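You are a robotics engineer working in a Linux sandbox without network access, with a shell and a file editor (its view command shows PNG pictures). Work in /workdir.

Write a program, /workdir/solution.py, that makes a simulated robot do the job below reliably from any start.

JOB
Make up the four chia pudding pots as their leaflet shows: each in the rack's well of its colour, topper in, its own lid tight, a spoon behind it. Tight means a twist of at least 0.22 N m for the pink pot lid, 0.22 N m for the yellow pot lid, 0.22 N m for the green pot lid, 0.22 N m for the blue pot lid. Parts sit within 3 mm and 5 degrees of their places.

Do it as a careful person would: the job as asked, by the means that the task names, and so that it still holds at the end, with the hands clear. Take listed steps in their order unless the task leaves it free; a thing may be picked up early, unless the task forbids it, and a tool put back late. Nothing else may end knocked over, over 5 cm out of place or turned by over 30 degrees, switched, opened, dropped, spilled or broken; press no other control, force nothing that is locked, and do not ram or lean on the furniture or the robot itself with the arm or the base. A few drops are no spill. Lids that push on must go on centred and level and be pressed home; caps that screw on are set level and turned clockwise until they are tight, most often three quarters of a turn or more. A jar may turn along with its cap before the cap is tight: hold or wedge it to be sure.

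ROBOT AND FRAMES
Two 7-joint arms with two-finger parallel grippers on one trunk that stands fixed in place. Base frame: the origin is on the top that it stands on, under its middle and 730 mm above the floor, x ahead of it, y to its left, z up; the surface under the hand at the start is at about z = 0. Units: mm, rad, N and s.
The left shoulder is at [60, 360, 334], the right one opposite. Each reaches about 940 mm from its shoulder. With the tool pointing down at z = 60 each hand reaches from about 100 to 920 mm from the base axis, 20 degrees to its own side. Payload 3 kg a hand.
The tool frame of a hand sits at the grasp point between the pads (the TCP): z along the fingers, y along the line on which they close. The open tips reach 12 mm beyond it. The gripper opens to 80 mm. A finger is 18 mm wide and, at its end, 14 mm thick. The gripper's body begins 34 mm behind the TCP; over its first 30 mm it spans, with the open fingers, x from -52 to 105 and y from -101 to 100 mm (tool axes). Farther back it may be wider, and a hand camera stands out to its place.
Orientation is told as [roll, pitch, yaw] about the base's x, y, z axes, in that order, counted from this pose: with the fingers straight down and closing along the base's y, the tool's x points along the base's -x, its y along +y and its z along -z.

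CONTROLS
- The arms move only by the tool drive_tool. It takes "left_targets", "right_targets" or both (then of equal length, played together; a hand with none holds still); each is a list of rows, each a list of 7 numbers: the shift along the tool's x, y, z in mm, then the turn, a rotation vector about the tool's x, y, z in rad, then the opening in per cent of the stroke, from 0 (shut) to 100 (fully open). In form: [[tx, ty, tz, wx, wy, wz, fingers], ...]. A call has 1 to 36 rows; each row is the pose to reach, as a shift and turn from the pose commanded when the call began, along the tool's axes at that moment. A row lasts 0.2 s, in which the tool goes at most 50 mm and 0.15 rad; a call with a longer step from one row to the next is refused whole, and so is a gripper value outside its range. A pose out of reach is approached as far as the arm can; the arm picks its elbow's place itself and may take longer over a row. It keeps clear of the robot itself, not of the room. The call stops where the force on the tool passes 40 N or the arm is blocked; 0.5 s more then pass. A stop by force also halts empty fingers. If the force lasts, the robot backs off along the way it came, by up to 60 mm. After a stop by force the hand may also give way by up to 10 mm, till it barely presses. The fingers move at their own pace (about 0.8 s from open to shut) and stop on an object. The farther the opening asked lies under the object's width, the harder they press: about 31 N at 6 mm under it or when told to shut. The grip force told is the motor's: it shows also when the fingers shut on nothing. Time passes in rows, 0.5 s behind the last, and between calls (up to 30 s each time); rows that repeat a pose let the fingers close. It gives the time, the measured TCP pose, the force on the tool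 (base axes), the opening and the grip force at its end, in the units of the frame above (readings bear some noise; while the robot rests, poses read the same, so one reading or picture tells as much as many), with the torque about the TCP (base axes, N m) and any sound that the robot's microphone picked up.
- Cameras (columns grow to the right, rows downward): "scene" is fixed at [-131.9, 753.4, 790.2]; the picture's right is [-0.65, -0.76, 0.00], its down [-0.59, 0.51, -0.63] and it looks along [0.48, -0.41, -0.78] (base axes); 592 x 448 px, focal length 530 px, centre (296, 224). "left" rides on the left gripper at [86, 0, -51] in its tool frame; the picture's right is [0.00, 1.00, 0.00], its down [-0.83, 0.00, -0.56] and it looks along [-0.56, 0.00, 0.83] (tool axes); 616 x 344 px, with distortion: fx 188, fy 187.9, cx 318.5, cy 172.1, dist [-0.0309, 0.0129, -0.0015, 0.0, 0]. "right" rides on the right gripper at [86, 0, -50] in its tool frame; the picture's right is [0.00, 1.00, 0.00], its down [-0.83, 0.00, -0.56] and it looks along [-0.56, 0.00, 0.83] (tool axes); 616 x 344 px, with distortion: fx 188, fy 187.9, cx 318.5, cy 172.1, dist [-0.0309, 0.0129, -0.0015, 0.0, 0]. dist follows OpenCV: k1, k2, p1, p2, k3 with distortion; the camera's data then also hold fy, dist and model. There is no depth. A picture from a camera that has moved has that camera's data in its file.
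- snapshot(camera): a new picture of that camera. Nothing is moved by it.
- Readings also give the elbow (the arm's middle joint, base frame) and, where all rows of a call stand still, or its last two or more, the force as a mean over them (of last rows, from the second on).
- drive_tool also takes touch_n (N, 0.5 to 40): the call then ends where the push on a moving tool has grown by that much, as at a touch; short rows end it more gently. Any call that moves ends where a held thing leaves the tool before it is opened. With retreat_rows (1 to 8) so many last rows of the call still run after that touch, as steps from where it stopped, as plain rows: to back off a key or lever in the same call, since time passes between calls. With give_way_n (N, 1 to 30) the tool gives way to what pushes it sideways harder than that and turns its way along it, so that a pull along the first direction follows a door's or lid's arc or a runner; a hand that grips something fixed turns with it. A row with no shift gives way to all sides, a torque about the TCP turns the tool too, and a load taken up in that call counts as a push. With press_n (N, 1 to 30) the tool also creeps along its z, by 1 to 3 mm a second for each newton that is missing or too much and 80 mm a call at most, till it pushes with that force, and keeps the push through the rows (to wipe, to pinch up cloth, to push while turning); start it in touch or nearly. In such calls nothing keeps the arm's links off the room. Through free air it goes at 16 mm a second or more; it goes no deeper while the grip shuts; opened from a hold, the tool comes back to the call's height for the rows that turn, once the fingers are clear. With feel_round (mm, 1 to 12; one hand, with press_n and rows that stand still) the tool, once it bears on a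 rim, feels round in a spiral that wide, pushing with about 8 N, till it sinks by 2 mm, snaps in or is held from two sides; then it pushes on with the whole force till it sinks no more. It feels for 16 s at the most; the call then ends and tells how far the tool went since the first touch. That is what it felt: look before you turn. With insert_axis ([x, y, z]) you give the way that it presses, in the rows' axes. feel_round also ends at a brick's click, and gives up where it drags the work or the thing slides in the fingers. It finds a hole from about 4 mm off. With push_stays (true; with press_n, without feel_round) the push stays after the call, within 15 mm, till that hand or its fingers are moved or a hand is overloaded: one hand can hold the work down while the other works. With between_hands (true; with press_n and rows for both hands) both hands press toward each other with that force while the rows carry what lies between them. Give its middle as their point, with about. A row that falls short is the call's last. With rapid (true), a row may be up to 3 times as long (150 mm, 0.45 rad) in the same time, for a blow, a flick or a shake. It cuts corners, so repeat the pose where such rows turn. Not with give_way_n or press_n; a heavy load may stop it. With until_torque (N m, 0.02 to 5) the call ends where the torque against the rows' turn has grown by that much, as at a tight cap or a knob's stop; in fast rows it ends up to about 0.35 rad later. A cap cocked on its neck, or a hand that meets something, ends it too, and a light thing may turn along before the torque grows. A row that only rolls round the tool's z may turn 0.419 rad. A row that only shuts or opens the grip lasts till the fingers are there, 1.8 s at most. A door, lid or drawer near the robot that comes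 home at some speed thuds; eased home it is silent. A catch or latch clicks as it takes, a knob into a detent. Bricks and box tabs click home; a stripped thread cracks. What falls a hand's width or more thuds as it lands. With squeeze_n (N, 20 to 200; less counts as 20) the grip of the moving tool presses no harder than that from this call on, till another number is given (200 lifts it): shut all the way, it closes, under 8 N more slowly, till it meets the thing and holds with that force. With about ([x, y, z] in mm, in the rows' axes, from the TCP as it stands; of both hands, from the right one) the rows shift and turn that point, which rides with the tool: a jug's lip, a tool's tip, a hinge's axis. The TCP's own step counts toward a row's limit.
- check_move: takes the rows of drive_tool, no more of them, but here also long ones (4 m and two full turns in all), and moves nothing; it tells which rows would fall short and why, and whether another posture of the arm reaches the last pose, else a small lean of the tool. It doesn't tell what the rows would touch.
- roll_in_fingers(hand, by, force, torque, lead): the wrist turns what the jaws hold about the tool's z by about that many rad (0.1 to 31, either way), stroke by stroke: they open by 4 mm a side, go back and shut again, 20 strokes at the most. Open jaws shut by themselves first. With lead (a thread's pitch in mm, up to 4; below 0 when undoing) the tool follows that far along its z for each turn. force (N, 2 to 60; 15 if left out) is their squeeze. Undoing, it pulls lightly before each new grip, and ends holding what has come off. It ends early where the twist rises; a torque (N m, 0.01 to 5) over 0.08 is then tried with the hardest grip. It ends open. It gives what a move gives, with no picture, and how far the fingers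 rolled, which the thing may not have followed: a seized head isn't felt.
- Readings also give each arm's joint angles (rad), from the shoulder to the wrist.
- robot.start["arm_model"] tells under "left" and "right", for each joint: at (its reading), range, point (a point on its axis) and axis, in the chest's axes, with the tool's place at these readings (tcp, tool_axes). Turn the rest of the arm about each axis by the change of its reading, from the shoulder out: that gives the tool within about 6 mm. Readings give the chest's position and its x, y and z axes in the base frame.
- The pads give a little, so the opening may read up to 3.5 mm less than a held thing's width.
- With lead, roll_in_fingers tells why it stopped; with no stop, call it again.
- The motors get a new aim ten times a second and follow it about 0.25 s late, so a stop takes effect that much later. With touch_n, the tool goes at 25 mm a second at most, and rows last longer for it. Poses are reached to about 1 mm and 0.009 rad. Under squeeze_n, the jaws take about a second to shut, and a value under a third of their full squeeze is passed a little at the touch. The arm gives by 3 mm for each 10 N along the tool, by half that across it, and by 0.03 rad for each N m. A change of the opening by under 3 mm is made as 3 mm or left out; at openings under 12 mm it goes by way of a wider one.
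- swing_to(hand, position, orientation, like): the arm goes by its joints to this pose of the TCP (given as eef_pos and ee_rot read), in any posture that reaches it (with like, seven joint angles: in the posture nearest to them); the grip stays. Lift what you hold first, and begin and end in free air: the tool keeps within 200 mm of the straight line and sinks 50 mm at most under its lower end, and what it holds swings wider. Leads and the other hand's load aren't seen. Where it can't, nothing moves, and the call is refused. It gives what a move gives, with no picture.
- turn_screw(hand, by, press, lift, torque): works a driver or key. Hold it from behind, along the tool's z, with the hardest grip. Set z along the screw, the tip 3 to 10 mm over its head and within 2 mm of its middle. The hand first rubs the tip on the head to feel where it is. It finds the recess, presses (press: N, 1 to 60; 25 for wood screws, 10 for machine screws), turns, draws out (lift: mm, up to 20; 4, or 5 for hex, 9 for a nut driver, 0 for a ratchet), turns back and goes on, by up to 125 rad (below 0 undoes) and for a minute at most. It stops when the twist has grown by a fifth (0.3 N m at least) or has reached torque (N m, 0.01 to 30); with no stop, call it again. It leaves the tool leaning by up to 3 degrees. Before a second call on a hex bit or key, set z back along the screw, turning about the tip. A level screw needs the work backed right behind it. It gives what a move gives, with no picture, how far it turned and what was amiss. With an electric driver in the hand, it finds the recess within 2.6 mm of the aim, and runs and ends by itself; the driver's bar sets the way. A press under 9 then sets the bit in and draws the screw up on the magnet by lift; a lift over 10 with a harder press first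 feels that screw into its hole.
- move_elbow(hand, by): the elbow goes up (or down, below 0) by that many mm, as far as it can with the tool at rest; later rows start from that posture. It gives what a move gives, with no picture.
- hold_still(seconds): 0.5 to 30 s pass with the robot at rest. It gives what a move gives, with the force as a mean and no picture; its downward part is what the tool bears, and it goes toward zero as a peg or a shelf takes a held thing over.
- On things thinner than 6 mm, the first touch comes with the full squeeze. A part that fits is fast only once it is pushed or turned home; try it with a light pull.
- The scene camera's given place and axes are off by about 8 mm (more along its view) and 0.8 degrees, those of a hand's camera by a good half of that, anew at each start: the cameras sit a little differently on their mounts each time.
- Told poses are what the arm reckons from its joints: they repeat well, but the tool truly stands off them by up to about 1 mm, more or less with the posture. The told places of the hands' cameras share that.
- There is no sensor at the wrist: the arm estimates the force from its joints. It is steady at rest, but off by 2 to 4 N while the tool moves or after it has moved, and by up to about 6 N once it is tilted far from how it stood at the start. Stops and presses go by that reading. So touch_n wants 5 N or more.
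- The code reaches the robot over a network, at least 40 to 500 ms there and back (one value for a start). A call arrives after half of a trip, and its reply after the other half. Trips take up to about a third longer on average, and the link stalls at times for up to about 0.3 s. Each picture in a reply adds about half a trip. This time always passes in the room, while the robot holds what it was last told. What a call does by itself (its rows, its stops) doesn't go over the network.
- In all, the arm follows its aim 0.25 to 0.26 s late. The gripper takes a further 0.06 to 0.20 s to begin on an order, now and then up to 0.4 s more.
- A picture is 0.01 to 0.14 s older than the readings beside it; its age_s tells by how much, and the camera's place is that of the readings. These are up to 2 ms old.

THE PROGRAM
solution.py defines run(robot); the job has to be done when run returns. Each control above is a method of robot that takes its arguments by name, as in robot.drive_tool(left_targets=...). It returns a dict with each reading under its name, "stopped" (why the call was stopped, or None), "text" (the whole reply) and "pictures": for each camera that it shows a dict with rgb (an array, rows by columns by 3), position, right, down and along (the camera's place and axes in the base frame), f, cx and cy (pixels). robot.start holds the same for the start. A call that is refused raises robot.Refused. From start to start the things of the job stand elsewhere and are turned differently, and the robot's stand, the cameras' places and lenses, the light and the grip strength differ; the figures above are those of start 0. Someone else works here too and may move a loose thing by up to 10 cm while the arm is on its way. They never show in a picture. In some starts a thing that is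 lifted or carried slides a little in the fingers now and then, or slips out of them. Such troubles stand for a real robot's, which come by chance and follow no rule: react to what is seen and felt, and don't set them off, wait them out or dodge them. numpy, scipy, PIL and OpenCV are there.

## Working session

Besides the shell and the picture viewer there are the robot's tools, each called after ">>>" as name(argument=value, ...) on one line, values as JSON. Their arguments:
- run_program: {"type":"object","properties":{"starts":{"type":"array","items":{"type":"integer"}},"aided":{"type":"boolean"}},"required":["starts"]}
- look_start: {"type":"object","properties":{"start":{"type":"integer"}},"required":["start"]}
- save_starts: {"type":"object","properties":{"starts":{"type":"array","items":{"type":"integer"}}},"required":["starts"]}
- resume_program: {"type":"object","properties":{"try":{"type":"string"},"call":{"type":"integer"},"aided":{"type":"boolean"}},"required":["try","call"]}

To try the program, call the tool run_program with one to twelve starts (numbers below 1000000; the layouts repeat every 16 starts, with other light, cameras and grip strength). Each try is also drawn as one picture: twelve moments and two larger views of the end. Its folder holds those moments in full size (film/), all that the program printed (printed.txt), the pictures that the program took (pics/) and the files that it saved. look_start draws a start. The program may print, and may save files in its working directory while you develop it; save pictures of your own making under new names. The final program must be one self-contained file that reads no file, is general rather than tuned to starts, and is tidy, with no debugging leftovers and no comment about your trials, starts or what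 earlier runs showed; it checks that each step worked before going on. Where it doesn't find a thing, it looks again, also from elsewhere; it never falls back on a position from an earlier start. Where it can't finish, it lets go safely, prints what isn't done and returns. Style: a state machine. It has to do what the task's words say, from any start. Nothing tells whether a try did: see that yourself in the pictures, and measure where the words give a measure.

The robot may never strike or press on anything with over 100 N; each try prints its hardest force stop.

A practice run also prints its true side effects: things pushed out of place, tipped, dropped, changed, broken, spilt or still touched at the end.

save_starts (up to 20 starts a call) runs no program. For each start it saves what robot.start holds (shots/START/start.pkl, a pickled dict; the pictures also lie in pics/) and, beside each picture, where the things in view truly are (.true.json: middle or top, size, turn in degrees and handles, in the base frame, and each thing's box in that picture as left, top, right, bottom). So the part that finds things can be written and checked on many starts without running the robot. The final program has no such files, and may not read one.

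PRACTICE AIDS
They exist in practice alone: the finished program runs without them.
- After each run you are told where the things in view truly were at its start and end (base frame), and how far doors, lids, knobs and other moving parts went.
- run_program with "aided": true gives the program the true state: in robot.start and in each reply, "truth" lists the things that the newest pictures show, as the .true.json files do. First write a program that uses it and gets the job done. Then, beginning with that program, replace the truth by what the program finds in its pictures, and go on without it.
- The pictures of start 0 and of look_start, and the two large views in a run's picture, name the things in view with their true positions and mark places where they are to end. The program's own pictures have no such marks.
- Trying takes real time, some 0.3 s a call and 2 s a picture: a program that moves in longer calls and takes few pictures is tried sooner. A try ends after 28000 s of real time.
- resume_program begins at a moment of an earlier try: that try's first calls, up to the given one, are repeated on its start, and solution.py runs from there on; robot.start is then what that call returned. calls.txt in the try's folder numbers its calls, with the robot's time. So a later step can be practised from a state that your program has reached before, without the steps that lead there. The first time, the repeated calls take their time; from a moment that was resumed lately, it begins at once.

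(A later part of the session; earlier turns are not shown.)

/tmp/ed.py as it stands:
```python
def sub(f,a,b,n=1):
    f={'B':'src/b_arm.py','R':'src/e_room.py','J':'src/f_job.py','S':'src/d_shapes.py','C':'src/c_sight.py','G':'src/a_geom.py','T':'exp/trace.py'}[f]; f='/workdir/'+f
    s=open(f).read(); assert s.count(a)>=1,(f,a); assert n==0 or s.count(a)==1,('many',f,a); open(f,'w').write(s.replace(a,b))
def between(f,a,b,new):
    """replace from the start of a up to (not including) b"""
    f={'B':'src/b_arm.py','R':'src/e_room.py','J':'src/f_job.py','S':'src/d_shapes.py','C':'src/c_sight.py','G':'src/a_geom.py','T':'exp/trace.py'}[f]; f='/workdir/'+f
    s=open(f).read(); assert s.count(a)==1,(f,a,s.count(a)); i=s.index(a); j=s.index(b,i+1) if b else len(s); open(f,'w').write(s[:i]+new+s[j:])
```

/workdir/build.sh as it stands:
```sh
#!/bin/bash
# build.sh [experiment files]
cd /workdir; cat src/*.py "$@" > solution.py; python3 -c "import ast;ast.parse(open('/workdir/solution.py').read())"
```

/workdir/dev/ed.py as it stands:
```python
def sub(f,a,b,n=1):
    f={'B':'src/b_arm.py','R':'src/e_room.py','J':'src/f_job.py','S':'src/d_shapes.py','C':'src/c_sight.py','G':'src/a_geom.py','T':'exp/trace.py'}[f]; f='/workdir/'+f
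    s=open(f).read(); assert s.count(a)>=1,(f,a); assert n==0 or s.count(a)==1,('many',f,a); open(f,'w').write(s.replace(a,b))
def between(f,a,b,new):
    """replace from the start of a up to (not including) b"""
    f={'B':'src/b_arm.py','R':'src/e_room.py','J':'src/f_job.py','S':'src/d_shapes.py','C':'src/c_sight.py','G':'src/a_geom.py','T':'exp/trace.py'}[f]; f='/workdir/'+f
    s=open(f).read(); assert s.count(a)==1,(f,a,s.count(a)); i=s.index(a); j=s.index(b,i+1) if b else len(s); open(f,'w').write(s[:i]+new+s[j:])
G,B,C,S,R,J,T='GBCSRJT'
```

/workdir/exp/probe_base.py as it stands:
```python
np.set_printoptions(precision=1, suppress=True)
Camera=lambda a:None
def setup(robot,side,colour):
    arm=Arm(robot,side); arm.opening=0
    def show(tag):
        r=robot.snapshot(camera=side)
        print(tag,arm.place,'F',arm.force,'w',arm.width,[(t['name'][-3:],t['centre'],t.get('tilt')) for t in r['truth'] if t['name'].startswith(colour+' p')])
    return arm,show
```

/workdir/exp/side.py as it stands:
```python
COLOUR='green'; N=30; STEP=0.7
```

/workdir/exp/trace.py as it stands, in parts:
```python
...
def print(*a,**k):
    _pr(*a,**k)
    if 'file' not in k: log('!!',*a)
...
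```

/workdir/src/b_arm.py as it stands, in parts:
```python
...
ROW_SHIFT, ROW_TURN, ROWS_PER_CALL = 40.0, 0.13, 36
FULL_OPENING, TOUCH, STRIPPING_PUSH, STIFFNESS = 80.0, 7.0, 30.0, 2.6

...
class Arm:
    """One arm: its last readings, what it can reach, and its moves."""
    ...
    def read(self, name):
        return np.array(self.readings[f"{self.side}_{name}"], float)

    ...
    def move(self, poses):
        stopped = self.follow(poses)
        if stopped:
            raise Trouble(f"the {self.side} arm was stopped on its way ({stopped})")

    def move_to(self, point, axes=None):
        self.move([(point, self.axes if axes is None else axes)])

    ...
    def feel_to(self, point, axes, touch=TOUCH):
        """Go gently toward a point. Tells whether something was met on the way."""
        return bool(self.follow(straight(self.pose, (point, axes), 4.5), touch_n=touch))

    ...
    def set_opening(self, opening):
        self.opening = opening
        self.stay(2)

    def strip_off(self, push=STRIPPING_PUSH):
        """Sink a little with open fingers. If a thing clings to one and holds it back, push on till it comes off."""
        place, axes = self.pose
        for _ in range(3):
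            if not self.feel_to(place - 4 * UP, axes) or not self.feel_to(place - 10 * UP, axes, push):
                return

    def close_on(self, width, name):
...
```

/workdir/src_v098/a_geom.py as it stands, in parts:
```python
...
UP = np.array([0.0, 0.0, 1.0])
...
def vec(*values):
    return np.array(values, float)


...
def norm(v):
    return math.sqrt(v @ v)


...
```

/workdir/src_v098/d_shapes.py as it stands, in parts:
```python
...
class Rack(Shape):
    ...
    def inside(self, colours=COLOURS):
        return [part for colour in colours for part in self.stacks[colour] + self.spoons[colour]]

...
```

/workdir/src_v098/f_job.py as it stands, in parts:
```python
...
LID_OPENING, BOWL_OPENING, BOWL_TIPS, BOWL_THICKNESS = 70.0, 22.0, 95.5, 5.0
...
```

```bash
cd /workdir; sed -n 225,760p src/f_job.py
```

```text
    def takes(self, part):
        return isinstance(part, self.shape) and part.kind in (self.colour, TOPPING[self.colour], "spoon")


RECIPE = ((0, State.FETCH, Pot, "{} pot in its well"), (1, State.FETCH, Topper, "topper in the {} pot"),
          (2, State.FETCH, Lid, "{} lid on"), (2, State.TIGHTEN, Lid, "{} lid tight"),
          (3, State.FETCH, Spoon, "spoon behind the {} pot"), (3, State.TURN, Spoon, "spoon facing the {} pot"))
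AFTER_TROUBLE = {State.SURVEY: State.SURVEY, State.CHECK: State.SURVEY, State.RELEASE: State.SET_DOWN,
                 State.SET_DOWN: State.FINISH, State.INSPECT: State.CHOOSE, State.FINISH: State.END}
MOST_TRIES, MOST_SURVEYS, MOST_INSPECTIONS, MOST_MOVES, MOST_REMEDIES = 5, 15, 4, 2, 8
LIGHT_PUSH, MEDIUM_PUSH, _, FIRM_PUSH = PUSH_STEPS = (10.0, 18.0, 24.0, 29.0)
TIGHT_TWIST = 0.26
RUN_DOWN, LONGEST_STROKE, FIRM_STROKE = rad(470), rad(240), rad(45)
LID_OPENING, BOWL_OPENING, BOWL_TIPS, BOWL_THICKNESS = 70.0, 22.0, 95.5, 5.0
MOST_PECKS, PECK_AREA = 30, 1.3
MEETING, MEETING_LEAN, MEETING_ROLL = vec(460, 0, 320), rad(-50), rad(83)
ASIDE = np.radians([0, 45, -45, 90, -90])


class Job(Crew):
    def __init__(self, robot):
        super().__init__(robot)
        self.refused = robot.Refused
        self.steps = [Step(stage, state, shape, colour, text.format(colour))
                      for colour in COLOURS for stage, state, shape, text in RECIPE]
        self.step = self.grip = self.spot = None
        self.suspect = None  # a part that, if it is lost, may be in the step's place
        self.surveys = self.inspections = 0

    def run(self):
        states = {State.SURVEY: self.look_round, State.STAND_UP: self.stand_up, State.HAND_OVER: self.hand_over,
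                  State.MAKE_ROOM: self.make_room, State.CHOOSE: self.choose,
                  State.FETCH: self.fetch, State.LAY_DOWN: self.lay_down, State.INSERT: self.insert,
                  State.TIGHTEN: self.tighten, State.TURN: self.turn, State.CHECK: self.check,
                  State.RELEASE: self.release, State.SET_DOWN: self.set_down, State.INSPECT: self.inspect,
                  State.FINISH: self.finish}
        state = State.SURVEY
        while state is not State.END:
            try:
                state = states[state]()
            except (Trouble, self.refused) as trouble:
                print(f"{self.step.text if self.step else 'Looking round'}: {trouble}")
                state = AFTER_TROUBLE.get(state, State.RELEASE)

    def look_round(self):
        self.surveys += 1
        if self.surveys > MOST_SURVEYS:
            return State.FINISH
        self.survey(SURVEY_SHIFTS[(self.surveys - 1) % len(SURVEY_SHIFTS)])
        return State.STAND_UP

    def upcoming(self):
        """The next open step of each pot; a pot whose step has been given up is left as it is."""
        steps = [next((s for s in self.steps if s.colour == colour and not s.done), None) for colour in COLOURS]
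        return [step for step in steps if step and step.tries < MOST_TRIES]

    def choose(self):
        if not self.upcoming():
            return State.INSPECT if self.inspections < MOST_INSPECTIONS else State.FINISH
        self.step = min(self.upcoming(), key=lambda step: (step.stage, step.tries, step.state is State.FETCH))
        self.step.tries += 1
        self.grip = self.suspect = None
        return self.step.state

    # -- Taking a part ------------------------------------------------------------------------

    def loose_parts(self):
        return [part for part in self.room.parts if not part.astray and part not in self.room.rack.inside()]

    def way_to_seat(self, arm, load, seat, before=()):
        """The yaw at which a hand can lower a load to a seat and the route there, or None."""
        for _, yaw in seat_yaws(self.room, arm, load, seat)[:12:2]:
            over, _ = load.tool_pose(seat.place + seat.rise * UP, yaw)
            down_and_up = [load.tool_pose(seat.place + up * UP, yaw) for up in (-4, ABOVE, 2 * ABOVE)]
            way = self.room.way_to(arm, over, yaw, load.lean, load, before, down_and_up)
            if way:
                return yaw, way
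        return None

    def carry_to(self, seat):
        """Bring the load over a seat. Gives the hand's yaw there."""
        found = self.way_to_seat(self.grip.arm, self.load, seat)
        if not found:
            raise Trouble(f"the hand cannot bring the {self.load.part.name} to its place")
        self.grip.arm.travel(found[1])
        self.check_load()
        return found[0]

    def spot_for_load(self):
        spots = spots_for(self.room, self.arms.values(), self.load.part)
        return next((spot for spot in spots if self.way_to_seat(self.grip.arm, self.load, spot)), None)

    def approach(self, parts, seat):
        """Bring a hand to where it can take one of some parts and carry it to a seat. Tells whether one can."""
        grips = [grip for part in parts for grip in grips_for(self.room, self.arms.values(), part, seat)]
        for grip in sorted(grips, key=lambda g: g.cost + 2 * (g.arm in self.parked))[:16]:
            arm, poses = grip.arm, [(place, grip.axes) for place in grip.places()]
            self.make_way_for(arm)
            arm.opening = FULL_OPENING
            way = self.room.way_to(arm, grip.lookout(), grip.yaw, grip.lean, after=poses)
            if way:
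                self.grip = grip
                arm.travel(way)
                if seat is None or self.way_to_seat(arm, grip.load(), seat, poses + poses[::-1]):
                    return True
        return False

    def pick_up(self):
        grip = self.grip
        arm, part = grip.arm, grip.part
        picture = arm.camera.snap()
        if not self.confirm(self.room.comb if isinstance(part, Spoon) else part, [picture]):
            self.misread = None if part.astray else part.place
            raise Trouble(f"the {part.name} is not where it was")
        if isinstance(part, Spoon):
            if not self.confirm(part, [picture]):
                self.room.comb.spoons.remove(part)
                raise Trouble("the spoon is not in its slot")
            grip.yaw = yaw_of(part.axes, 2)
        hover, over, around = grip.places()
        arm.opening = grip.opening
        arm.move_to(hover, grip.axes)
        if arm.is_barred(over, grip.axes, 9) or arm.is_barred(around, grip.axes):
            raise Trouble(f"the fingers met something beside the {part.name}")
        arm.close_on(part.width, part.name)
        self.load, self.suspect = grip.load(arm.pose), part
        arm.move([(over, grip.axes), (hover, grip.axes)])
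        self.check_load()

    def fetch(self):
        step, room = self.step, self.room
        parts = [part for part in self.loose_parts() if step.takes(part)]
        if not parts:
            self.suspect = next((part for part in room.kit if step.takes(part) and part not in room.parts), None)
            raise Trouble("the part has not been found")
        if not self.approach(parts, room.seat_for(parts[0], step.colour)):
            raise Trouble(f"no hand can take the {parts[0].name}")
        self.pick_up()
        if self.grip.lean > STEADY_LEAN:
            self.spot = self.spot_for_load()
            if self.spot:
                return State.LAY_DOWN
        return State.INSERT

    def stand_up(self):
        """Look closely at a part that lies astray, and take up what has to be moved so that it stands again."""
        room, arms = self.room, self.arms.values()
        self.step = self.grip = self.suspect = None
        for stray in (part for part in room.parts if part.astray and part.moves < MOST_REMEDIES):
            stray.moves += 1
            pictures = self.views_of(stray.middle, list(product(YAWS[::3], (80, 180, 260))))
            if not self.find_astray(stray, pictures, stray.middle, 60, stray.middle[2:]):
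                raise Trouble(f"the {stray.name} is not where it was")
            for _, part, self.spot in remedies(room, arms, stray)[:8]:
                if self.approach([part], self.spot):
                    self.pick_up()
                    return State.LAY_DOWN if self.spot else State.HAND_OVER
        return State.MAKE_ROOM

    def hand_over(self):
        """Hold out a part that is upside down, and let the other hand take it by its other end."""
        giver, part = self.grip.arm, self.load.part
        taker = next(arm for arm in self.arms.values() if arm is not giver)
        yaw, self.load.tilt = taker.outward * math.pi / 2, math.pi / 2
        away = 110 * heading(yaw)
        self.travel(giver, MEETING - away, yaw, MEETING_LEAN)
        self.measure_load(giver.camera.snap())
        giver.settle_at(*self.load.tool_pose(MEETING, yaw))
        self.check_load()
        point = giver.place + giver.axes @ (self.load.place + (part.tips + tip_drop(0)) * self.load.axes[:, 2])
        level = attitude(-yaw, -math.pi / 2)
        across = level @ rot_z(-taker.outward * MEETING_ROLL)
        self.parked.discard(taker)
        taker.opening = FULL_OPENING
        self.travel(taker, point + away, -yaw, MEETING_LEAN)
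        taker.move([(point + away, level), (point + away, across), (point + 0.4 * away, across)])
        if taker.is_barred(point, across):
            raise Trouble(f"the fingers met something beside the {part.name}")
        taker.close_on(part.width, part.name)
        giver.set_opening(FULL_OPENING)
        part.rest_on(Seat(part.middle - part.extent(tilt_of(part.axes)) * UP))
        self.worker, self.grip = taker, Grip(0, taker, part, taker.bearing(part.place), 0.0)
        self.load = self.grip.load()
        giver.move([(MEETING - away, giver.axes), (MEETING - away, attitude(yaw, MEETING_LEAN))])
        self.park(giver)
        taker.move([(point, level), (point, attitude(-yaw, MEETING_LEAN))])
        self.check_load()
        self.spot = self.spot_for_load()
        if not self.spot:
            raise Trouble(f"there is no room for the {part.name}")
        return State.LAY_DOWN

    def make_room(self):
        """Take up a part if the pots in the rack would be in the way of the hand that is to fetch it."""
        room, arms = self.room, self.arms.values()
        self.step = self.grip = self.suspect = None
        parts = [part for part in self.loose_parts() if isinstance(part, (Topper, Lid)) and part.moves < MOST_MOVES]
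        for part in sorted(parts, key=lambda p: p.moves):
            spots = spots_for(room, arms, part) if hemmed_in(room, arms, part) else ()
            self.spot = next((spot for spot in spots if grips_for(room, arms, part, spot)), None)
            if self.spot and self.approach([part], self.spot):
                part.moves += 1
                self.pick_up()
                return State.LAY_DOWN
        return State.CHOOSE

    def lay_down(self):
        """Put the load on a bare spot of the table, from which it is taken anew."""
        arm, part, yaw = self.grip.arm, self.load.part, self.carry_to(self.spot)
        righted = part.astray and self.spot.yaw is None
        if righted:
            self.measure_load(arm.camera.snap())
            yaw = self.carry_to(self.spot)
        arm.is_barred(*self.load.tool_pose(self.spot.place - UP, yaw))
        down, axes = arm.pose
        self.let_go()
        self.suspect = None
        part.rest_on(self.spot)
        if not part.astray and not self.sees_standing(part) and not isinstance(part, Pot):
            self.wipe_off(down, axes)
            if not self.sees_standing(part) and righted:
                raise Trouble(f"the {part.name} does not stand")
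        return State.CHOOSE if self.step else State.STAND_UP

    def sees_standing(self, part):
        return self.find(part, [self.worker.camera.snap()], part.place, vec(40, 40))

    def wipe_off(self, down, axes):
        """Dip the open hand to the table, in case the part that it has let go there clings to a finger."""
        up = self.worker.place
        self.worker.feel_to(down - 4 * UP, axes, 12)
        self.worker.move_to(up)

    def holding(self):
        return self.load is not None and abs(self.grip.arm.width - self.load.part.width) < 4

    def check_load(self):
        if not self.holding():
            raise Trouble(f"the {self.load.part.name} has left the fingers")

    # -- Putting it in place ------------------------------------------------------------------

    def measure_load(self, picture):
        """See how the part lies in the fingers by now."""
        load = self.load
        place, axes = picture.tool_place + picture.tool_axes @ load.place, picture.tool_axes @ load.axes
        frame = picture.tool_axes @ attitude(0, load.lean).T
        fits = [fit_shape(load.part.outline, [picture], start, axes, load.part.play, (8, 5, 3, 2), frame)
                for start in place - np.outer((0, 5, 10, 15), frame[:, 2])]
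        fit = max(fits, key=lambda f: f.support - 0.02 * norm(f.place - place))
        if fit.holds(0.3):
            load.place = picture.tool_axes.T @ (fit.place - picture.tool_place)
            load.axes = picture.tool_axes.T @ fit.axes
        picture.hide(picture.tool_place + load.points() @ picture.tool_axes.T)

    def shows_rack(self, picture):
        """Whether a picture bears out the rack's pose. The more edges it shows, the more it may correct it."""
        rack = self.room.rack
        fit = fit_shape(rack.outline, [picture], rack.place, rack.axes, vec(4, 4, 1, 0, 0, 0.01), (8, 5, 3, 2))
        shown = fit.holds(0.52) and norm(fit.place - rack.place) < fit.count / 25
        if shown:
            rack.take(fit)
        return shown

    def measure_seat(self, picture, seat):
        """Where a point of the rack is, by the edges round it."""
        rack = self.room.rack
        fit = fit_shape(rack.outline_round(seat, 100), [picture], rack.place, rack.axes, vec(1, 1, 1, 0, 0, 0), (2, 2))
        return fit.place + fit.axes @ seat if fit.holds(0.5, 40) else rack.point(seat)

    def look_past_load(self):
        """Find the rack anew from higher up and aside, where the load hides less of it."""
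        arm = self.grip.arm
        yaw, _ = yaw_and_lean(arm.axes)
        lean = max(self.load.lean, 0)
        axes = attitude(yaw, lean)
        points = [at_height(arm.place + 80 * heading(yaw + turn), 170 + norm(self.load.place)) for turn in ASIDE]
        point = min(points, key=lambda p: max(EASY, self.room.cost(arm, [p], axes, arm.width)))
        self.travel(arm, arm.within_reach(point, axes), yaw, lean)
        picture = arm.camera.snap()
        self.measure_load(picture)
        self.locate_rack([picture])

    def aim(self, doubt):
        """Bring the load over its seat and look. Gives the seat's place and the hand's yaw."""
        arm, load, colour = self.grip.arm, self.load, self.step.colour
        if doubt:
            self.look_past_load()
        for _ in range(4):
            yaw, lean = self.carry_to(self.room.seat_for(load.part, colour)), load.lean
            picture = arm.camera.snap()
            self.measure_load(picture)
            if not doubt and not self.shows_rack(picture):
                return self.aim(doubt=True)
            foot = self.measure_seat(picture, self.room.rack.seat(load.part, colour))
            if norm((load.tool_pose(foot, yaw)[0] - arm.place)[:2]) < 8 and abs(load.lean - lean) < rad(4):
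                return foot, yaw
        raise Trouble(f"the {load.part.name} does not keep still in the fingers")

    def short_of(self, foot):
        arm = self.grip.arm
        return (arm.place + arm.axes @ self.load.place - foot)[2]

    def lower_round_part(self, foot, yaw):
        arm, part = self.grip.arm, self.load.part
        point, axes = self.load.tool_pose(foot, yaw)
        arm.settle_at(point + (part.entry - part.seat + 6) * UP, axes)
        if not arm.feel_to(point - 4 * UP, axes):
            arm.feel_to(point - 12 * UP, axes)
        for searching in ({}, {"feel_round": 3}) * 2:
            self.check_load()
            if self.short_of(foot) < part.tolerance:
                return True
            arm.stay(2, **searching, **arm.pressing(LIGHT_PUSH))
            arm.ease_off()
        return self.short_of(foot) < part.tolerance

    def lower_spoon(self, foot, yaw):
        """Peck for the hole, each time where it most likely is after the misses so far."""
        arm, load, depth = self.grip.arm, self.load, Spoon.entry - Spoon.seat
        offsets = np.array(list(product(np.arange(-6, 6.1, 0.3), np.arange(-4.5, 4.6, 0.3), [0])))
        places, chance = foot + offsets @ rot_z(yaw).T, np.exp(-0.5 * (offsets ** 2) @ vec(0.25, 0.45, 0))
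        for _ in range(MOST_PECKS):
            point, axes = load.tool_pose(places[chance.argmax()], yaw)
            arm.settle_at(point + (depth + 4) * UP, axes)
            for push in (5, 10):
                if self.short_of(foot) > 1:
                    arm.feel_to(point, axes, push)
            self.check_load()
            if self.short_of(foot) < Spoon.tolerance:
                return True
            missed = arm.place + arm.axes @ load.place
            chance *= 1 - 0.8 * np.exp(-((places - missed)[:, :2] ** 2).sum(1) / PECK_AREA)
            arm.move_to(arm.place + 4 * UP)
        return False

    def insert(self):
        arm, part = self.grip.arm, self.load.part
        lower = self.lower_spoon if isinstance(part, Spoon) else self.lower_round_part
        for doubt in (False, True, True):
            if lower(*self.aim(doubt)):
                break
            arm.move_to(arm.place + ABOVE * UP)
        else:
            raise Trouble(f"the {part.name} does not go in")
        self.put_in_rack(part, arm.axes @ self.load.axes)
        self.let_go()
        if not part.is_at(self.look_at([arm.camera.snap()], part)):
            return State.CHECK
        self.step.done = True
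        return State.CHOOSE

    def put_in_rack(self, part, axes):
        rack = self.room.rack
        part.rest_on(Seat(rack.point(rack.seat(part, self.step.colour))))
        if isinstance(part, Spoon):
            part.stand(at_height(part.place, Pot.seat), axes)
            if part in self.room.comb.spoons:
                self.room.comb.spoons.remove(part)
        rack.filling(type(part), self.step.colour).append(part)
        if part not in self.room.parts:
            self.room.parts.append(part)

    def let_go(self):
        arm, part = self.grip.arm, self.load.part
        self.load = None
        arm.set_opening(part.width + (27 if isinstance(part, Spoon) else 12))
        if isinstance(part, Lid):
            arm.strip_off(STRIPPING_PUSH if part in self.room.rack.inside() else TOUCH)
        away = arm.place - 45 * arm.axes[:, 2] if isinstance(part, Spoon) else arm.place + 20 * UP
        arm.move([(away, arm.axes), (away + 35 * UP, arm.axes)])

    def look_at(self, pictures, part):
        """How a part in the rack sits, or None if it is not there."""
        fits = [fit_shape(part.outline, pictures, part.place + up * UP, part.axes, part.leeway, (8, 5, 3, 2))
                for up in part.rests]
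        fit = max(fits, key=lambda f: f.support - 0.005 * norm(f.place - part.place))
        return fit if fit.holds(0.75 * part.least_support) and part.matches(pictures, fit) else None

    # -- Turning a part in its place ------------------------------------------------------------

    def hover_for(self, sweeps, tips, opening):
        """Bring a hand over some fingertips' place, for the first of some sweeps that it can make."""
        for sweep in sweeps[:20]:
            arm, turning = sweep.arm, sweep.poses(tips)
            self.make_way_for(arm)
            arm.opening = opening
            way = self.room.way_to(arm, sweep.point(tips) + ABOVE * UP, sweep.first, sweep.lean,
                                   after=turning + sweep.poses(tips + 2 * ABOVE * UP)[-1:])
            if arm.arrives(way):
                return sweep
        raise Trouble("no hand can turn it")

    def come_down(self, sweep, tips, part):
        arm, (point, axes) = sweep.arm, sweep.poses(tips)[0]
        arm.settle_at(point + 28 * UP, axes)
        if arm.is_barred(point, axes):
            raise Trouble(f"the fingers met something beside the {part.name}")

    def screw(self, sweep, lid, angle, push, **options):
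        """One stroke: grip a lid, push on it, turn it and let go. Gives the reason of an early stop."""
        arm = sweep.arm
        behind = (sweep.first - yaw_and_lean(arm.axes)[0] + 0.2) % math.tau - 0.2
        if behind > 0.05:
            back = replace(sweep, first=sweep.first - behind, last=sweep.first).poses(lid.place + Lid.tips * UP)
            arm.move(back)
            arm.settle_at(*back[-1], shift=1.5)
        arm.close_on(Lid.width, lid.name)
        for part_push in (value for value in PUSH_STEPS if value <= push):
            arm.stay(3, **arm.pressing(part_push))
        stopped = arm.spin(-angle, **arm.pressing(push), **options)
        lid.place[2] = max(lid.place[2] - THREAD_DEPTH * angle / THREAD_TURN, Lid.seat - THREAD_DEPTH)
        arm.ease_off()
        arm.set_opening(LID_OPENING)
        return stopped

    def tighten(self):
        """Run a lid down its thread, then twist it under a firm push, which keeps the pot from turning along."""
        arms, stack = self.arms.values(), self.room.rack.stacks[self.step.colour]
        lid = stack[-1]
        sweeps = sweeps_for(self.room, arms, lid.place + (Lid.tips - 2) * UP, LID_OPENING, stack, TURNING_LEANS)
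        sweeps.sort(key=lambda s: 0.1 * s.cost + 4 * s.lean + 0.5 * (s.arm in self.parked) - min(s.span, math.pi))
        sweep = self.hover_for(sweeps, lid.place + Lid.tips * UP, LID_OPENING)
        arm = sweep.arm
        fit = self.look_at([arm.camera.snap()], lid)
        if fit is None:
            raise Trouble(f"the {lid.name} is not on its pot")
        lid.place = at_height(fit.place, lid.place[2])
        self.come_down(sweep, lid.place + Lid.tips * UP, lid)
        strokes = math.ceil(RUN_DOWN / min(sweep.span, LONGEST_STROKE))
        for _ in range(strokes):
            self.screw(sweep, lid, RUN_DOWN / strokes, LIGHT_PUSH if self.step.tries == 1 else MEDIUM_PUSH)
        short = min(sweep.span, FIRM_STROKE)
        snug = not all([self.screw(sweep, lid, short, FIRM_PUSH) for _ in range(2)])
        stops = (self.screw(sweep, lid, short, FIRM_PUSH, until_torque=TIGHT_TWIST) for _ in range(4))
        tight = snug and any("the torque" in str(stop) for stop in stops)
        arm.strip_off()
        arm.move_to(arm.place + ABOVE * UP)
        fit = self.look_at([arm.camera.snap()], lid)
        if not tight or fit is None or fit.place[2] > Lid.seat - THREAD_DEPTH / 2:
            raise Trouble(f"the {lid.name} has not come down tight")
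        self.step.done = True
        return State.CHOOSE

    def turns_for(self, spoon):
        """The sweeps, best first, that begin with the pads on a bowl's faces and turn it toward its pot."""
        rack, turns = self.room.rack, []
        firsts = spoon.yaw + math.pi * (np.arange(-4, 4) + 0.5)
        angles = (rack.yaw - spoon.yaw) % math.tau - vec(0, math.tau)
        for free in sweeps_for(self.room, self.arms.values(), spoon.point(BOWL_TIPS * UP), BOWL_OPENING,
                               rack.inside([self.step.colour]), TURNING_LEANS[:3]):
            for first, angle in product(firsts[(firsts <= free.first) & (firsts >= free.last)], angles):
                last = np.clip(first + angle, free.last, free.first)
                cost = 0.1 * free.cost + 10 * abs(first + angle - last) + abs(angle) + 25 * free.lean
                turns.append(replace(free, cost=cost + (free.arm in self.parked), first=first, last=last))
        return sorted(turns, key=lambda sweep: sweep.cost)

    def turn(self):
        """Take a standing spoon by the faces of its bowl, push it home and turn its hollow toward the pot."""
        rack, colour = self.room.rack, self.step.colour
        spoon = rack.spoons[colour][0]
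        for _ in range(3):
            tips = spoon.point(BOWL_TIPS * UP)
            sweep = self.hover_for(self.turns_for(spoon), tips, BOWL_OPENING)
            arm = sweep.arm
            picture = arm.camera.snap()
            if not self.shows_rack(picture):
                self.locate_rack([picture])
                if norm(spoon.point(BOWL_TIPS * UP) - tips) > 5:
                    continue
            hole = self.measure_seat(picture, rack.hole(colour))
            self.come_down(sweep, spoon.point(BOWL_TIPS * UP), spoon)
            arm.close_on(BOWL_THICKNESS, spoon.name)
            turning = sweep.poses(at_height(hole, Pot.seat + BOWL_TIPS))
            if arm.place[2] > turning[0][0][2] + 3:
                arm.move_to(at_height(hole, arm.place[2]))
                arm.feel_to(*turning[0])
            arm.move([(at_height(point, arm.place[2]), axes) for point, axes in turning])
            turned = rot_z(sweep.last - sweep.first) @ spoon.axes
            spoon.stand(rack.point(at_height(rack.hole(colour), Pot.seat)), turned)
            arm.set_opening(BOWL_OPENING)
            arm.move_to(arm.place + ABOVE * UP)
            if abs(wrap(rack.yaw - spoon.yaw)) < rad(2):
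                self.step.done = True
                return State.CHOOSE
        raise Trouble("the spoon could not be turned far enough")

    # -- Checking, making good, and the end -----------------------------------------------------

    def audit(self, colour):
        """Look at the uppermost part in a well and at its spoon, and open the steps that do not hold.

        A part that sits askew is loose again where it is. Tells whether none has been lost.
        """
        rack, count = self.room.rack, len(self.room.parts)
        sides = [(rack.yaw + yaw, 180) for yaw in VIEW_YAWS]
        pictures = self.views_of(rack.point((rack.well(colour) + rack.hole(colour)) / 2), sides)
        self.locate_rack(pictures)
        for part in rack.stacks[colour][-1:] + rack.spoons[colour]:
            fit, steps = self.look_at(pictures, part), [s for s in self.steps if s.colour == colour and s.takes(part)]
            if fit and isinstance(part, Lid):
                part.place[2] = np.clip(fit.place[2], Lid.seat - THREAD_DEPTH, Lid.seat)
                steps[1].done &= fit.place[2] < Lid.seat - THREAD_DEPTH / 2
            if fit and isinstance(part, Spoon) and not rack.holds_upright(fit, colour):
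                part.take(fit)
                steps[1].done = False
            if part.is_at(fit) or (fit and isinstance(part, Spoon)):
                steps[0].done = True
                continue
            rack.filling(type(part), colour).remove(part)
            for step in steps:
                step.done = False
            if fit and fit.place[2] > part.seat + 1.5:
                part.place = fit.place
            else:
                self.room.parts.remove(part)
        return len(self.room.parts) == count

    def check(self):
        """See whether the step's part is in its place after all, or no longer is."""
        step, rack = self.step, self.room.rack
        if step is None:
            return State.SURVEY
        if self.suspect is not None and self.suspect not in rack.inside():
            self.put_in_rack(self.suspect, self.worker.axes)
        if any(step.takes(part) for part in rack.inside([step.colour])) and self.audit(step.colour):
            return State.CHOOSE
        return State.SURVEY

    def inspect(self):
        """Look at all four pots once more."""
        rack = self.room.rack
        self.inspections += 1
        colours = sorted(COLOURS, key=lambda colour: norm(rack.point(rack.well(colour)) - self.worker.place))
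        none_lost = all([self.audit(colour) for colour in colours if rack.inside([colour])])
```

```bash
cd /workdir; cat > /tmp/e.py <<'EOF'
exec(open('/workdir/dev/ed.py').read())
sub(B,'FULL_OPENING, TOUCH, STRIPPING_PUSH, STIFFNESS = 80.0, 7.0, 30.0, 2.6','FULL_OPENING, TOUCH, SHAKE, STIFFNESS = 80.0, 7.0, 4.0, 2.6')
sub(B,'''    def strip_off(self, push=STRIPPING_PUSH):
        """Sink a little with open fingers. If a thing clings to one and holds it back, push on till it comes off."""
        place, axes = self.pose
        for _ in range(3):
            if not self.feel_to(place - 4 * UP, axes) or not self.feel_to(place - 10 * UP, axes, push):
                return
''','''    def shake_off(self):
        """Slide the open pads to and fro, which frees a thing that clings to one of them."""
        place, axes = self.pose
        self.move([(place + side * SHAKE * np.cross(axes[:, 1], UP), axes) for side in (1, 1, 0, -1, -1, 0)])

    def make_sure_of_release(self):
        """Sink a little with open fingers, and shake off what still clings to one and holds it back."""
        place, axes = self.pose
        for _ in range(3):
            if not self.feel_to(place - 4 * UP, axes):
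                return
            self.move_to(place, axes)
            self.shake_off()
''')
sub(J,'''            arm.strip_off(STRIPPING_PUSH if part in self.room.rack.inside() else TOUCH)
''','''            arm.shake_off()
            arm.make_sure_of_release()
''')
sub(J,'''        arm.set_opening(LID_OPENING)
        return stopped''','''        arm.set_opening(LID_OPENING)
        arm.shake_off()
        return stopped''')
sub(J,'''        arm.strip_off()
''','''        arm.make_sure_of_release()
''')
EOF
python3 /tmp/e.py
cat > exp/p4.py <<'EOF'
def run(robot):
    side=SIDE
    arm,show=setup(robot,side,COLOUR)
    show('start')
    arm.set_opening(70.4); show('open')
    arm.shake_off(); show('shaken')
    arm.make_sure_of_release(); print(arm.readings['stopped']); show('dip')
    away=arm.place+20*UP; arm.move([(away,arm.axes),(away+35*UP,arm.axes)]); show('up')
EOF
echo "SIDE='left';COLOUR='green'" > exp/side.py; ./build.sh exp/probe_base.py exp/side.py exp/p4.py; ls -d runs/* 2>/dev/null | tail -3; ls
```

```text
runs/099_start1163
runs/099_start1164
runs/100_start1153
build.sh
dev
exp
lg.sh
mont.py
pics
pm.py
res.sh
runs
sh.sh
shots
sl.sh
solution.py
src
src_v047
src_v053
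src_v056
src_v062
src_v071
src_v083
src_v084
src_v086
src_v098
start0
tr.sh
v
```

>>> resume_program(try="099_start1153", call=421, aided=true)

```text
start 1153: the program ran to its end; ended at 759 s after 9 calls; force stops 0; side effects: none; picture: runs/101_start1153/film.png
truly, at the start (base frame, mm): white pot rack middle [334.0, 148.0, 20.0], turned -90.0 degrees; pink pudding pot middle [390.0, -167.0, 39.0], turned -106.0 degrees; strawberry topper middle [110.0, -144.0, 13.0], turned -77.0 degrees; bamboo spoon middle [466.0, 183.0, 20.0], turned 89.0 degrees; yellow pudding pot middle [449.0, 326.0, 39.0], turned -119.0 degrees; granola topper middle [195.0, 371.0, 13.0], turned -103.0 degrees; bamboo spoon middle [465.0, 137.0, 20.0], turned 89.0 degrees; green pudding pot middle [377.0, 461.0, 39.0], turned -89.0 degrees; strawberry topper middle [227.0, 295.0, 13.0], turned -85.0 degrees; bamboo spoon middle [464.0, 91.0, 20.0], turned 89.0 degrees; blue pudding pot middle [478.0, -68.0, 39.0], turned -109.0 degrees; granola topper middle [347.0, -84.0, 13.0], turned -163.0 degrees; bamboo spoon middle [463.0, 45.0, 20.0], turned 89.0 degrees; pink pot lid middle [198.0, 465.0, 14.0], turned -78.0 degrees; yellow pot lid middle [240.0, -107.0, 14.0], turned -66.0 degrees; green pot lid middle [470.0, -173.0, 14.0], turned 0.0 degrees
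truly, at the end (base frame, mm): white pot rack middle [333.0, 149.0, 20.0], turned -89.0 degrees; pink pudding pot middle [317.0, 278.0, 45.0], turned -12.0 degrees; strawberry topper middle [318.0, 105.0, 84.0], turned -67.0 degrees; bamboo spoon middle [466.0, 183.0, 20.0], turned 89.0 degrees; yellow pudding pot middle [318.0, 192.0, 45.0], turned 81.0 degrees; granola topper middle [321.0, 21.0, 84.0], turned -143.0 degrees; bamboo spoon middle [465.0, 137.0, 20.0], turned 89.0 degrees; green pudding pot middle [319.0, 105.0, 45.0], turned -148.0 degrees; strawberry topper middle [317.0, 278.0, 84.0], turned 120.0 degrees; bamboo spoon middle [464.0, 91.0, 20.0], turned 89.0 degrees; blue pudding pot middle [321.0, 20.0, 45.0], turned -149.0 degrees; granola topper middle [319.0, 192.0, 84.0], turned 97.0 degrees; bamboo spoon middle [463.0, 45.0, 20.0], turned 89.0 degrees; pink pot lid middle [317.0, 278.0, 86.0], turned -54.0 degrees; yellow pot lid middle [318.0, 192.0, 86.0], turned 5.0 degrees; green pot lid middle [319.0, 105.0, 91.0], turned 50.0 degrees
start [317.7 107.3  95.9] F [ 0.  -0.2  1.3] w 58.5 [('pot', [319.0, 107.0, 45.0], 1), ('lid', [319.0, 107.0, 92.0], 1)]
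open [317.6 107.2  95.4] F [-0.4 -1.  -0.8] w 70.4 [('pot', [320.0, 108.0, 47.0], 4), ('lid', [323.0, 111.0, 93.0], 4)]
shaken [318.2 107.5  95.5] F [0.1 0.7 0.1] w 70.4 [('pot', [319.0, 105.0, 45.0], 0), ('lid', [319.0, 105.0, 91.0], 0)]
None
dip [318.1 107.4  91.9] F [0.  0.1 0.3] w 70.4 [('pot', [319.0, 105.0, 45.0], 0), ('lid', [319.0, 105.0, 91.0], 0)]
up [317.6 107.2 147. ] F [ 1.1 -0.2  0.7] w 70.4 [('pot', [319.0, 105.0, 45.0], 0), ('lid', [319.0, 105.0, 91.0], 0)]
```

```bash
cd /workdir; cat > exp/probe_base.py <<'EOF'
np.set_printoptions(precision=1, suppress=True)
Camera=lambda a:None
def setup(robot,side,colour):
    arm=Arm(robot,side); arm.opening=0
    def show(tag):
        r=robot.snapshot(camera=side)
        print(tag,arm.place,'F',arm.force,'w',arm.width,[(t['name'][-3:],t['centre'],t.get('tilt')) for t in r['truth'] if 'pot' in t['name'] and norm(vec(*t['centre'])[:2]-arm.place[:2])<30 and 'rack' not in t['name']])
    return arm,show
EOF
./build.sh exp/probe_base.py exp/side.py exp/p4.py
```

```text
(no output)
```

>>> resume_program(try="099_start1153", call=541, aided=true)

```text
start 1153: the program ran to its end; ended at 997 s after 9 calls; force stops 0; side effects: none; picture: runs/102_start1153/film.png
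truly, at the start (base frame, mm): white pot rack middle [334.0, 148.0, 20.0], turned -90.0 degrees; pink pudding pot middle [390.0, -167.0, 39.0], turned -106.0 degrees; strawberry topper middle [110.0, -144.0, 13.0], turned -77.0 degrees; bamboo spoon middle [466.0, 183.0, 20.0], turned 89.0 degrees; yellow pudding pot middle [449.0, 326.0, 39.0], turned -119.0 degrees; granola topper middle [195.0, 371.0, 13.0], turned -103.0 degrees; bamboo spoon middle [465.0, 137.0, 20.0], turned 89.0 degrees; green pudding pot middle [377.0, 461.0, 39.0], turned -89.0 degrees; strawberry topper middle [227.0, 295.0, 13.0], turned -85.0 degrees; bamboo spoon middle [464.0, 91.0, 20.0], turned 89.0 degrees; blue pudding pot middle [478.0, -68.0, 39.0], turned -109.0 degrees; granola topper middle [347.0, -84.0, 13.0], turned -163.0 degrees; bamboo spoon middle [463.0, 45.0, 20.0], turned 89.0 degrees; pink pot lid middle [198.0, 465.0, 14.0], turned -78.0 degrees; yellow pot lid middle [240.0, -107.0, 14.0], turned -66.0 degrees; green pot lid middle [470.0, -173.0, 14.0], turned 0.0 degrees
truly, at the end (base frame, mm): white pot rack middle [336.0, 150.0, 20.0], turned -89.0 degrees; pink pudding pot middle [319.0, 278.0, 45.0], turned -11.0 degrees; strawberry topper middle [91.0, 228.0, 29.0], turned 122.0 degrees; bamboo spoon middle [466.0, 183.0, 20.0], turned 89.0 degrees; yellow pudding pot middle [321.0, 192.0, 45.0], turned 81.0 degrees; granola topper middle [324.0, 21.0, 84.0], turned -160.0 degrees; bamboo spoon middle [465.0, 137.0, 20.0], turned 89.0 degrees; green pudding pot middle [128.0, 252.0, 28.0], turned -55.0 degrees; strawberry topper middle [319.0, 278.0, 84.0], turned 120.0 degrees; bamboo spoon middle [464.0, 91.0, 20.0], turned 89.0 degrees; blue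 pudding pot middle [325.0, 20.0, 45.0], turned -166.0 degrees; granola topper middle [321.0, 192.0, 84.0], turned 97.0 degrees; bamboo spoon middle [463.0, 45.0, 20.0], turned 89.0 degrees; pink pot lid middle [319.0, 278.0, 86.0], turned -53.0 degrees; yellow pot lid middle [321.0, 192.0, 86.0], turned 6.0 degrees; green pot lid middle [89.0, 227.0, 30.0], turned 126.0 degrees
start [323.   20.4  90.4] F [ 0.8 -1.5 -1.9] w 58.5 [('pot', [324.0, 20.0, 45.0], 1)]
open [323.2  20.2  90.9] F [ 1.5 -2.  -1.8] w 70.4 [('pot', [322.0, 22.0, 47.0], 4)]
shaken [323.2  19.7  90.9] F [ 0.7 -1.1 -0.1] w 70.4 [('pot', [325.0, 20.0, 45.0], 0)]
None
dip [322.8  19.6  86.9] F [ 0.8 -1.1  0.2] w 70.4 [('pot', [325.0, 20.0, 45.0], 0)]
up [322.8  19.4 141.6] F [ 0.9 -0.7 -0.8] w 70.4 [('pot', [325.0, 20.0, 45.0], 0)]
```

>>> resume_program(try="088_start1143", call=378, aided=true)

```text
start 1143: the program ran to its end; ended at 733 s after 9 calls; force stops 0; side effects: none; picture: runs/103_start1143/film.png
truly, at the start (base frame, mm): white pot rack middle [273.0, 100.0, 20.0], turned -90.0 degrees; pink pudding pot middle [271.0, -204.0, 39.0], turned -111.0 degrees; strawberry topper middle [89.0, -203.0, 13.0], turned -65.0 degrees; bamboo spoon middle [421.0, 191.0, 20.0], turned 87.0 degrees; yellow pudding pot middle [407.0, 286.0, 39.0], turned -120.0 degrees; granola topper middle [72.0, 212.0, 13.0], turned -61.0 degrees; bamboo spoon middle [419.0, 145.0, 20.0], turned 87.0 degrees; green pudding pot middle [306.0, 407.0, 39.0], turned -61.0 degrees; strawberry topper middle [165.0, 243.0, 13.0], turned -76.0 degrees; bamboo spoon middle [416.0, 99.0, 20.0], turned 87.0 degrees; blue pudding pot middle [436.0, -60.0, 39.0], turned -120.0 degrees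; granola topper middle [313.0, -120.0, 13.0], turned -86.0 degrees; bamboo spoon middle [414.0, 53.0, 20.0], turned 87.0 degrees; pink pot lid middle [180.0, 381.0, 14.0], turned -90.0 degrees; yellow pot lid middle [106.0, -8.0, 14.0], turned -90.0 degrees; green pot lid middle [473.0, -194.0, 14.0], turned -71.0 degrees
truly, at the end (base frame, mm): white pot rack middle [277.0, 100.0, 20.0], turned -90.0 degrees; strawberry topper middle [262.0, 58.0, 84.0], turned -58.0 degrees; bamboo spoon middle [421.0, 191.0, 20.0], turned 87.0 degrees; yellow pudding pot middle [262.0, 143.0, 45.0], turned 98.0 degrees; granola topper middle [262.0, -30.0, 84.0], turned -61.0 degrees; bamboo spoon middle [419.0, 145.0, 20.0], turned 87.0 degrees; green pudding pot middle [262.0, 57.0, 45.0], turned -110.0 degrees; bamboo spoon middle [416.0, 99.0, 20.0], turned 87.0 degrees; blue pudding pot middle [262.0, -29.0, 45.0], turned -170.0 degrees; granola topper middle [263.0, 143.0, 84.0], turned -178.0 degrees; bamboo spoon middle [414.0, 53.0, 20.0], turned 87.0 degrees; pink pot lid middle [367.0, 360.0, 14.0], turned -90.0 degrees; yellow pot lid middle [262.0, 143.0, 86.0], turned -19.0 degrees; green pot lid middle [262.0, 57.0, 91.0], turned -60.0 degrees; blue pot lid middle [506.0, 378.0, 14.0], turned -68.0 degrees; grey spoon comb middle [402.0, 123.0, 10.0], turned -93.0 degrees
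start [262.4  56.4  96. ] F [-0.7  1.1  0.8] w 58.6 [('pot', [263.0, 56.0, 45.0], 0), ('lid', [263.0, 56.0, 91.0], 0)]
open [262.5  56.   95.8] F [-0.3  2.  -2.9] w 70.4 [('pot', [260.0, 55.0, 47.0], 4), ('lid', [258.0, 53.0, 93.0], 4)]
shaken [261.7  56.   96.5] F [-0.2  0.3 -1. ] w 70.6 [('pot', [262.0, 57.0, 45.0], 0), ('lid', [262.0, 57.0, 91.0], 0)]
None
dip [261.9  55.5  92.6] F [-0.8  1.4  0.5] w 70.6 [('pot', [262.0, 57.0, 45.0], 0), ('lid', [262.0, 57.0, 91.0], 0)]
up [262.3  55.4 147.7] F [ 0.4  0.6 -0.7] w 70.6 [('pot', [262.0, 57.0, 45.0], 0), ('lid', [262.0, 57.0, 91.0], 0)]
```

```bash
cd /workdir; ./build.sh; cat runs/099_start1164/printed.txt | head -40; cat runs/088_start1144/printed.txt | head -30; sed -n 760,860p src/f_job.py
```

```text
pink pot in its well: the right arm was stopped on its way (stopped in row 4 (right hand): the held thing left the tool; the commanded pose is now the measured one)
green pot in its well: the fingers closed to 0 mm instead of on the green pot
green pot in its well: the left arm was stopped on its way (stopped in row 4 (left hand): the held thing left the tool; the commanded pose is now the measured one)
Looking round: the right arm was stopped on its way (stopped in row 4 (right hand): the held thing left the tool; the commanded pose is now the measured one)
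green pot in its well: the part has not been found
green pot in its well: the part has not been found
green pot in its well: the part has not been found
pink lid tight: the pink lid has not come down tight
Not done: green pot in its well; topper in the green pot; green lid on; green lid tight; spoon behind the green pot; spoon facing the green pot
yellow pot in its well: the left arm was stopped on its way (stopped in row 4 (left hand): the held thing left the tool; the commanded pose is now the measured one)
Looking round: the left arm was stopped on its way (stopped in row 4 (left hand): the held thing left the tool; the commanded pose is now the measured one)
Looking round: the fingers met something beside the yellow pot
Looking round: the fingers met something beside the yellow pot
yellow pot in its well: the part has not been found
yellow pot in its well: the part has not been found
yellow pot in its well: the part has not been found
yellow pot in its well: the part has not been found
Not done: yellow pot in its well; topper in the yellow pot; yellow lid on; yellow lid tight; spoon behind the yellow pot; spoon facing the yellow pot
        self.inspections += 1
        colours = sorted(COLOURS, key=lambda colour: norm(rack.point(rack.well(colour)) - self.worker.place))
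        none_lost = all([self.audit(colour) for colour in colours if rack.inside([colour])])
        if not self.upcoming():
            return State.FINISH
        return State.CHOOSE if none_lost else State.SURVEY

    def put_back(self):
        """Take the load back to where it came from."""
        grip, load = self.grip, self.load
        hover, over, around = grip.places()
        lean = grip.lean if grip.hold else load.lean
        self.travel(grip.arm, hover, grip.yaw, lean)
        grip.arm.move_to(over)
        grip.arm.feel_to(around - 5 * UP, attitude(grip.yaw, lean))
        self.let_go()
        self.suspect = None

    def release(self):
        """Get the working hand empty and clear."""
        arm = self.worker
        self.mishap = arm.place
        arm.ease_off()
        if self.grip and (self.holding() or not self.suspect):
            self.room.barred.append((self.grip.places()[-1], self.grip.axes))
        if self.holding():
            self.put_back()
        else:
            self.load = None
            arm.set_opening(min(arm.width + 12, FULL_OPENING) if arm.opening == 0 else arm.opening)
            arm.move_to(arm.within_reach(arm.place + ABOVE * UP, arm.axes))
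        return State.CHECK

    def set_down(self):
        """Lower a load that cannot be taken back onto what is under it."""
        if self.holding():
            self.worker.feel_to(at_height(self.worker.place, 0), self.worker.axes)
            self.let_go()
        self.load = None
        return State.SURVEY

    def finish(self):
        left = [step.text for step in self.steps if not step.done]
        print("Not done: " + "; ".join(left) if left else "All four pots are made up.")
        side = self.worker.side if self.worker else "left"
        self.view_from(*min((view for view in SURVEY_VIEWS if view[0] == side),
                            key=lambda view: abs(view[2] - self.room.rack.place[1])))
        return State.END


def run(robot):
    Job(robot).run()
```

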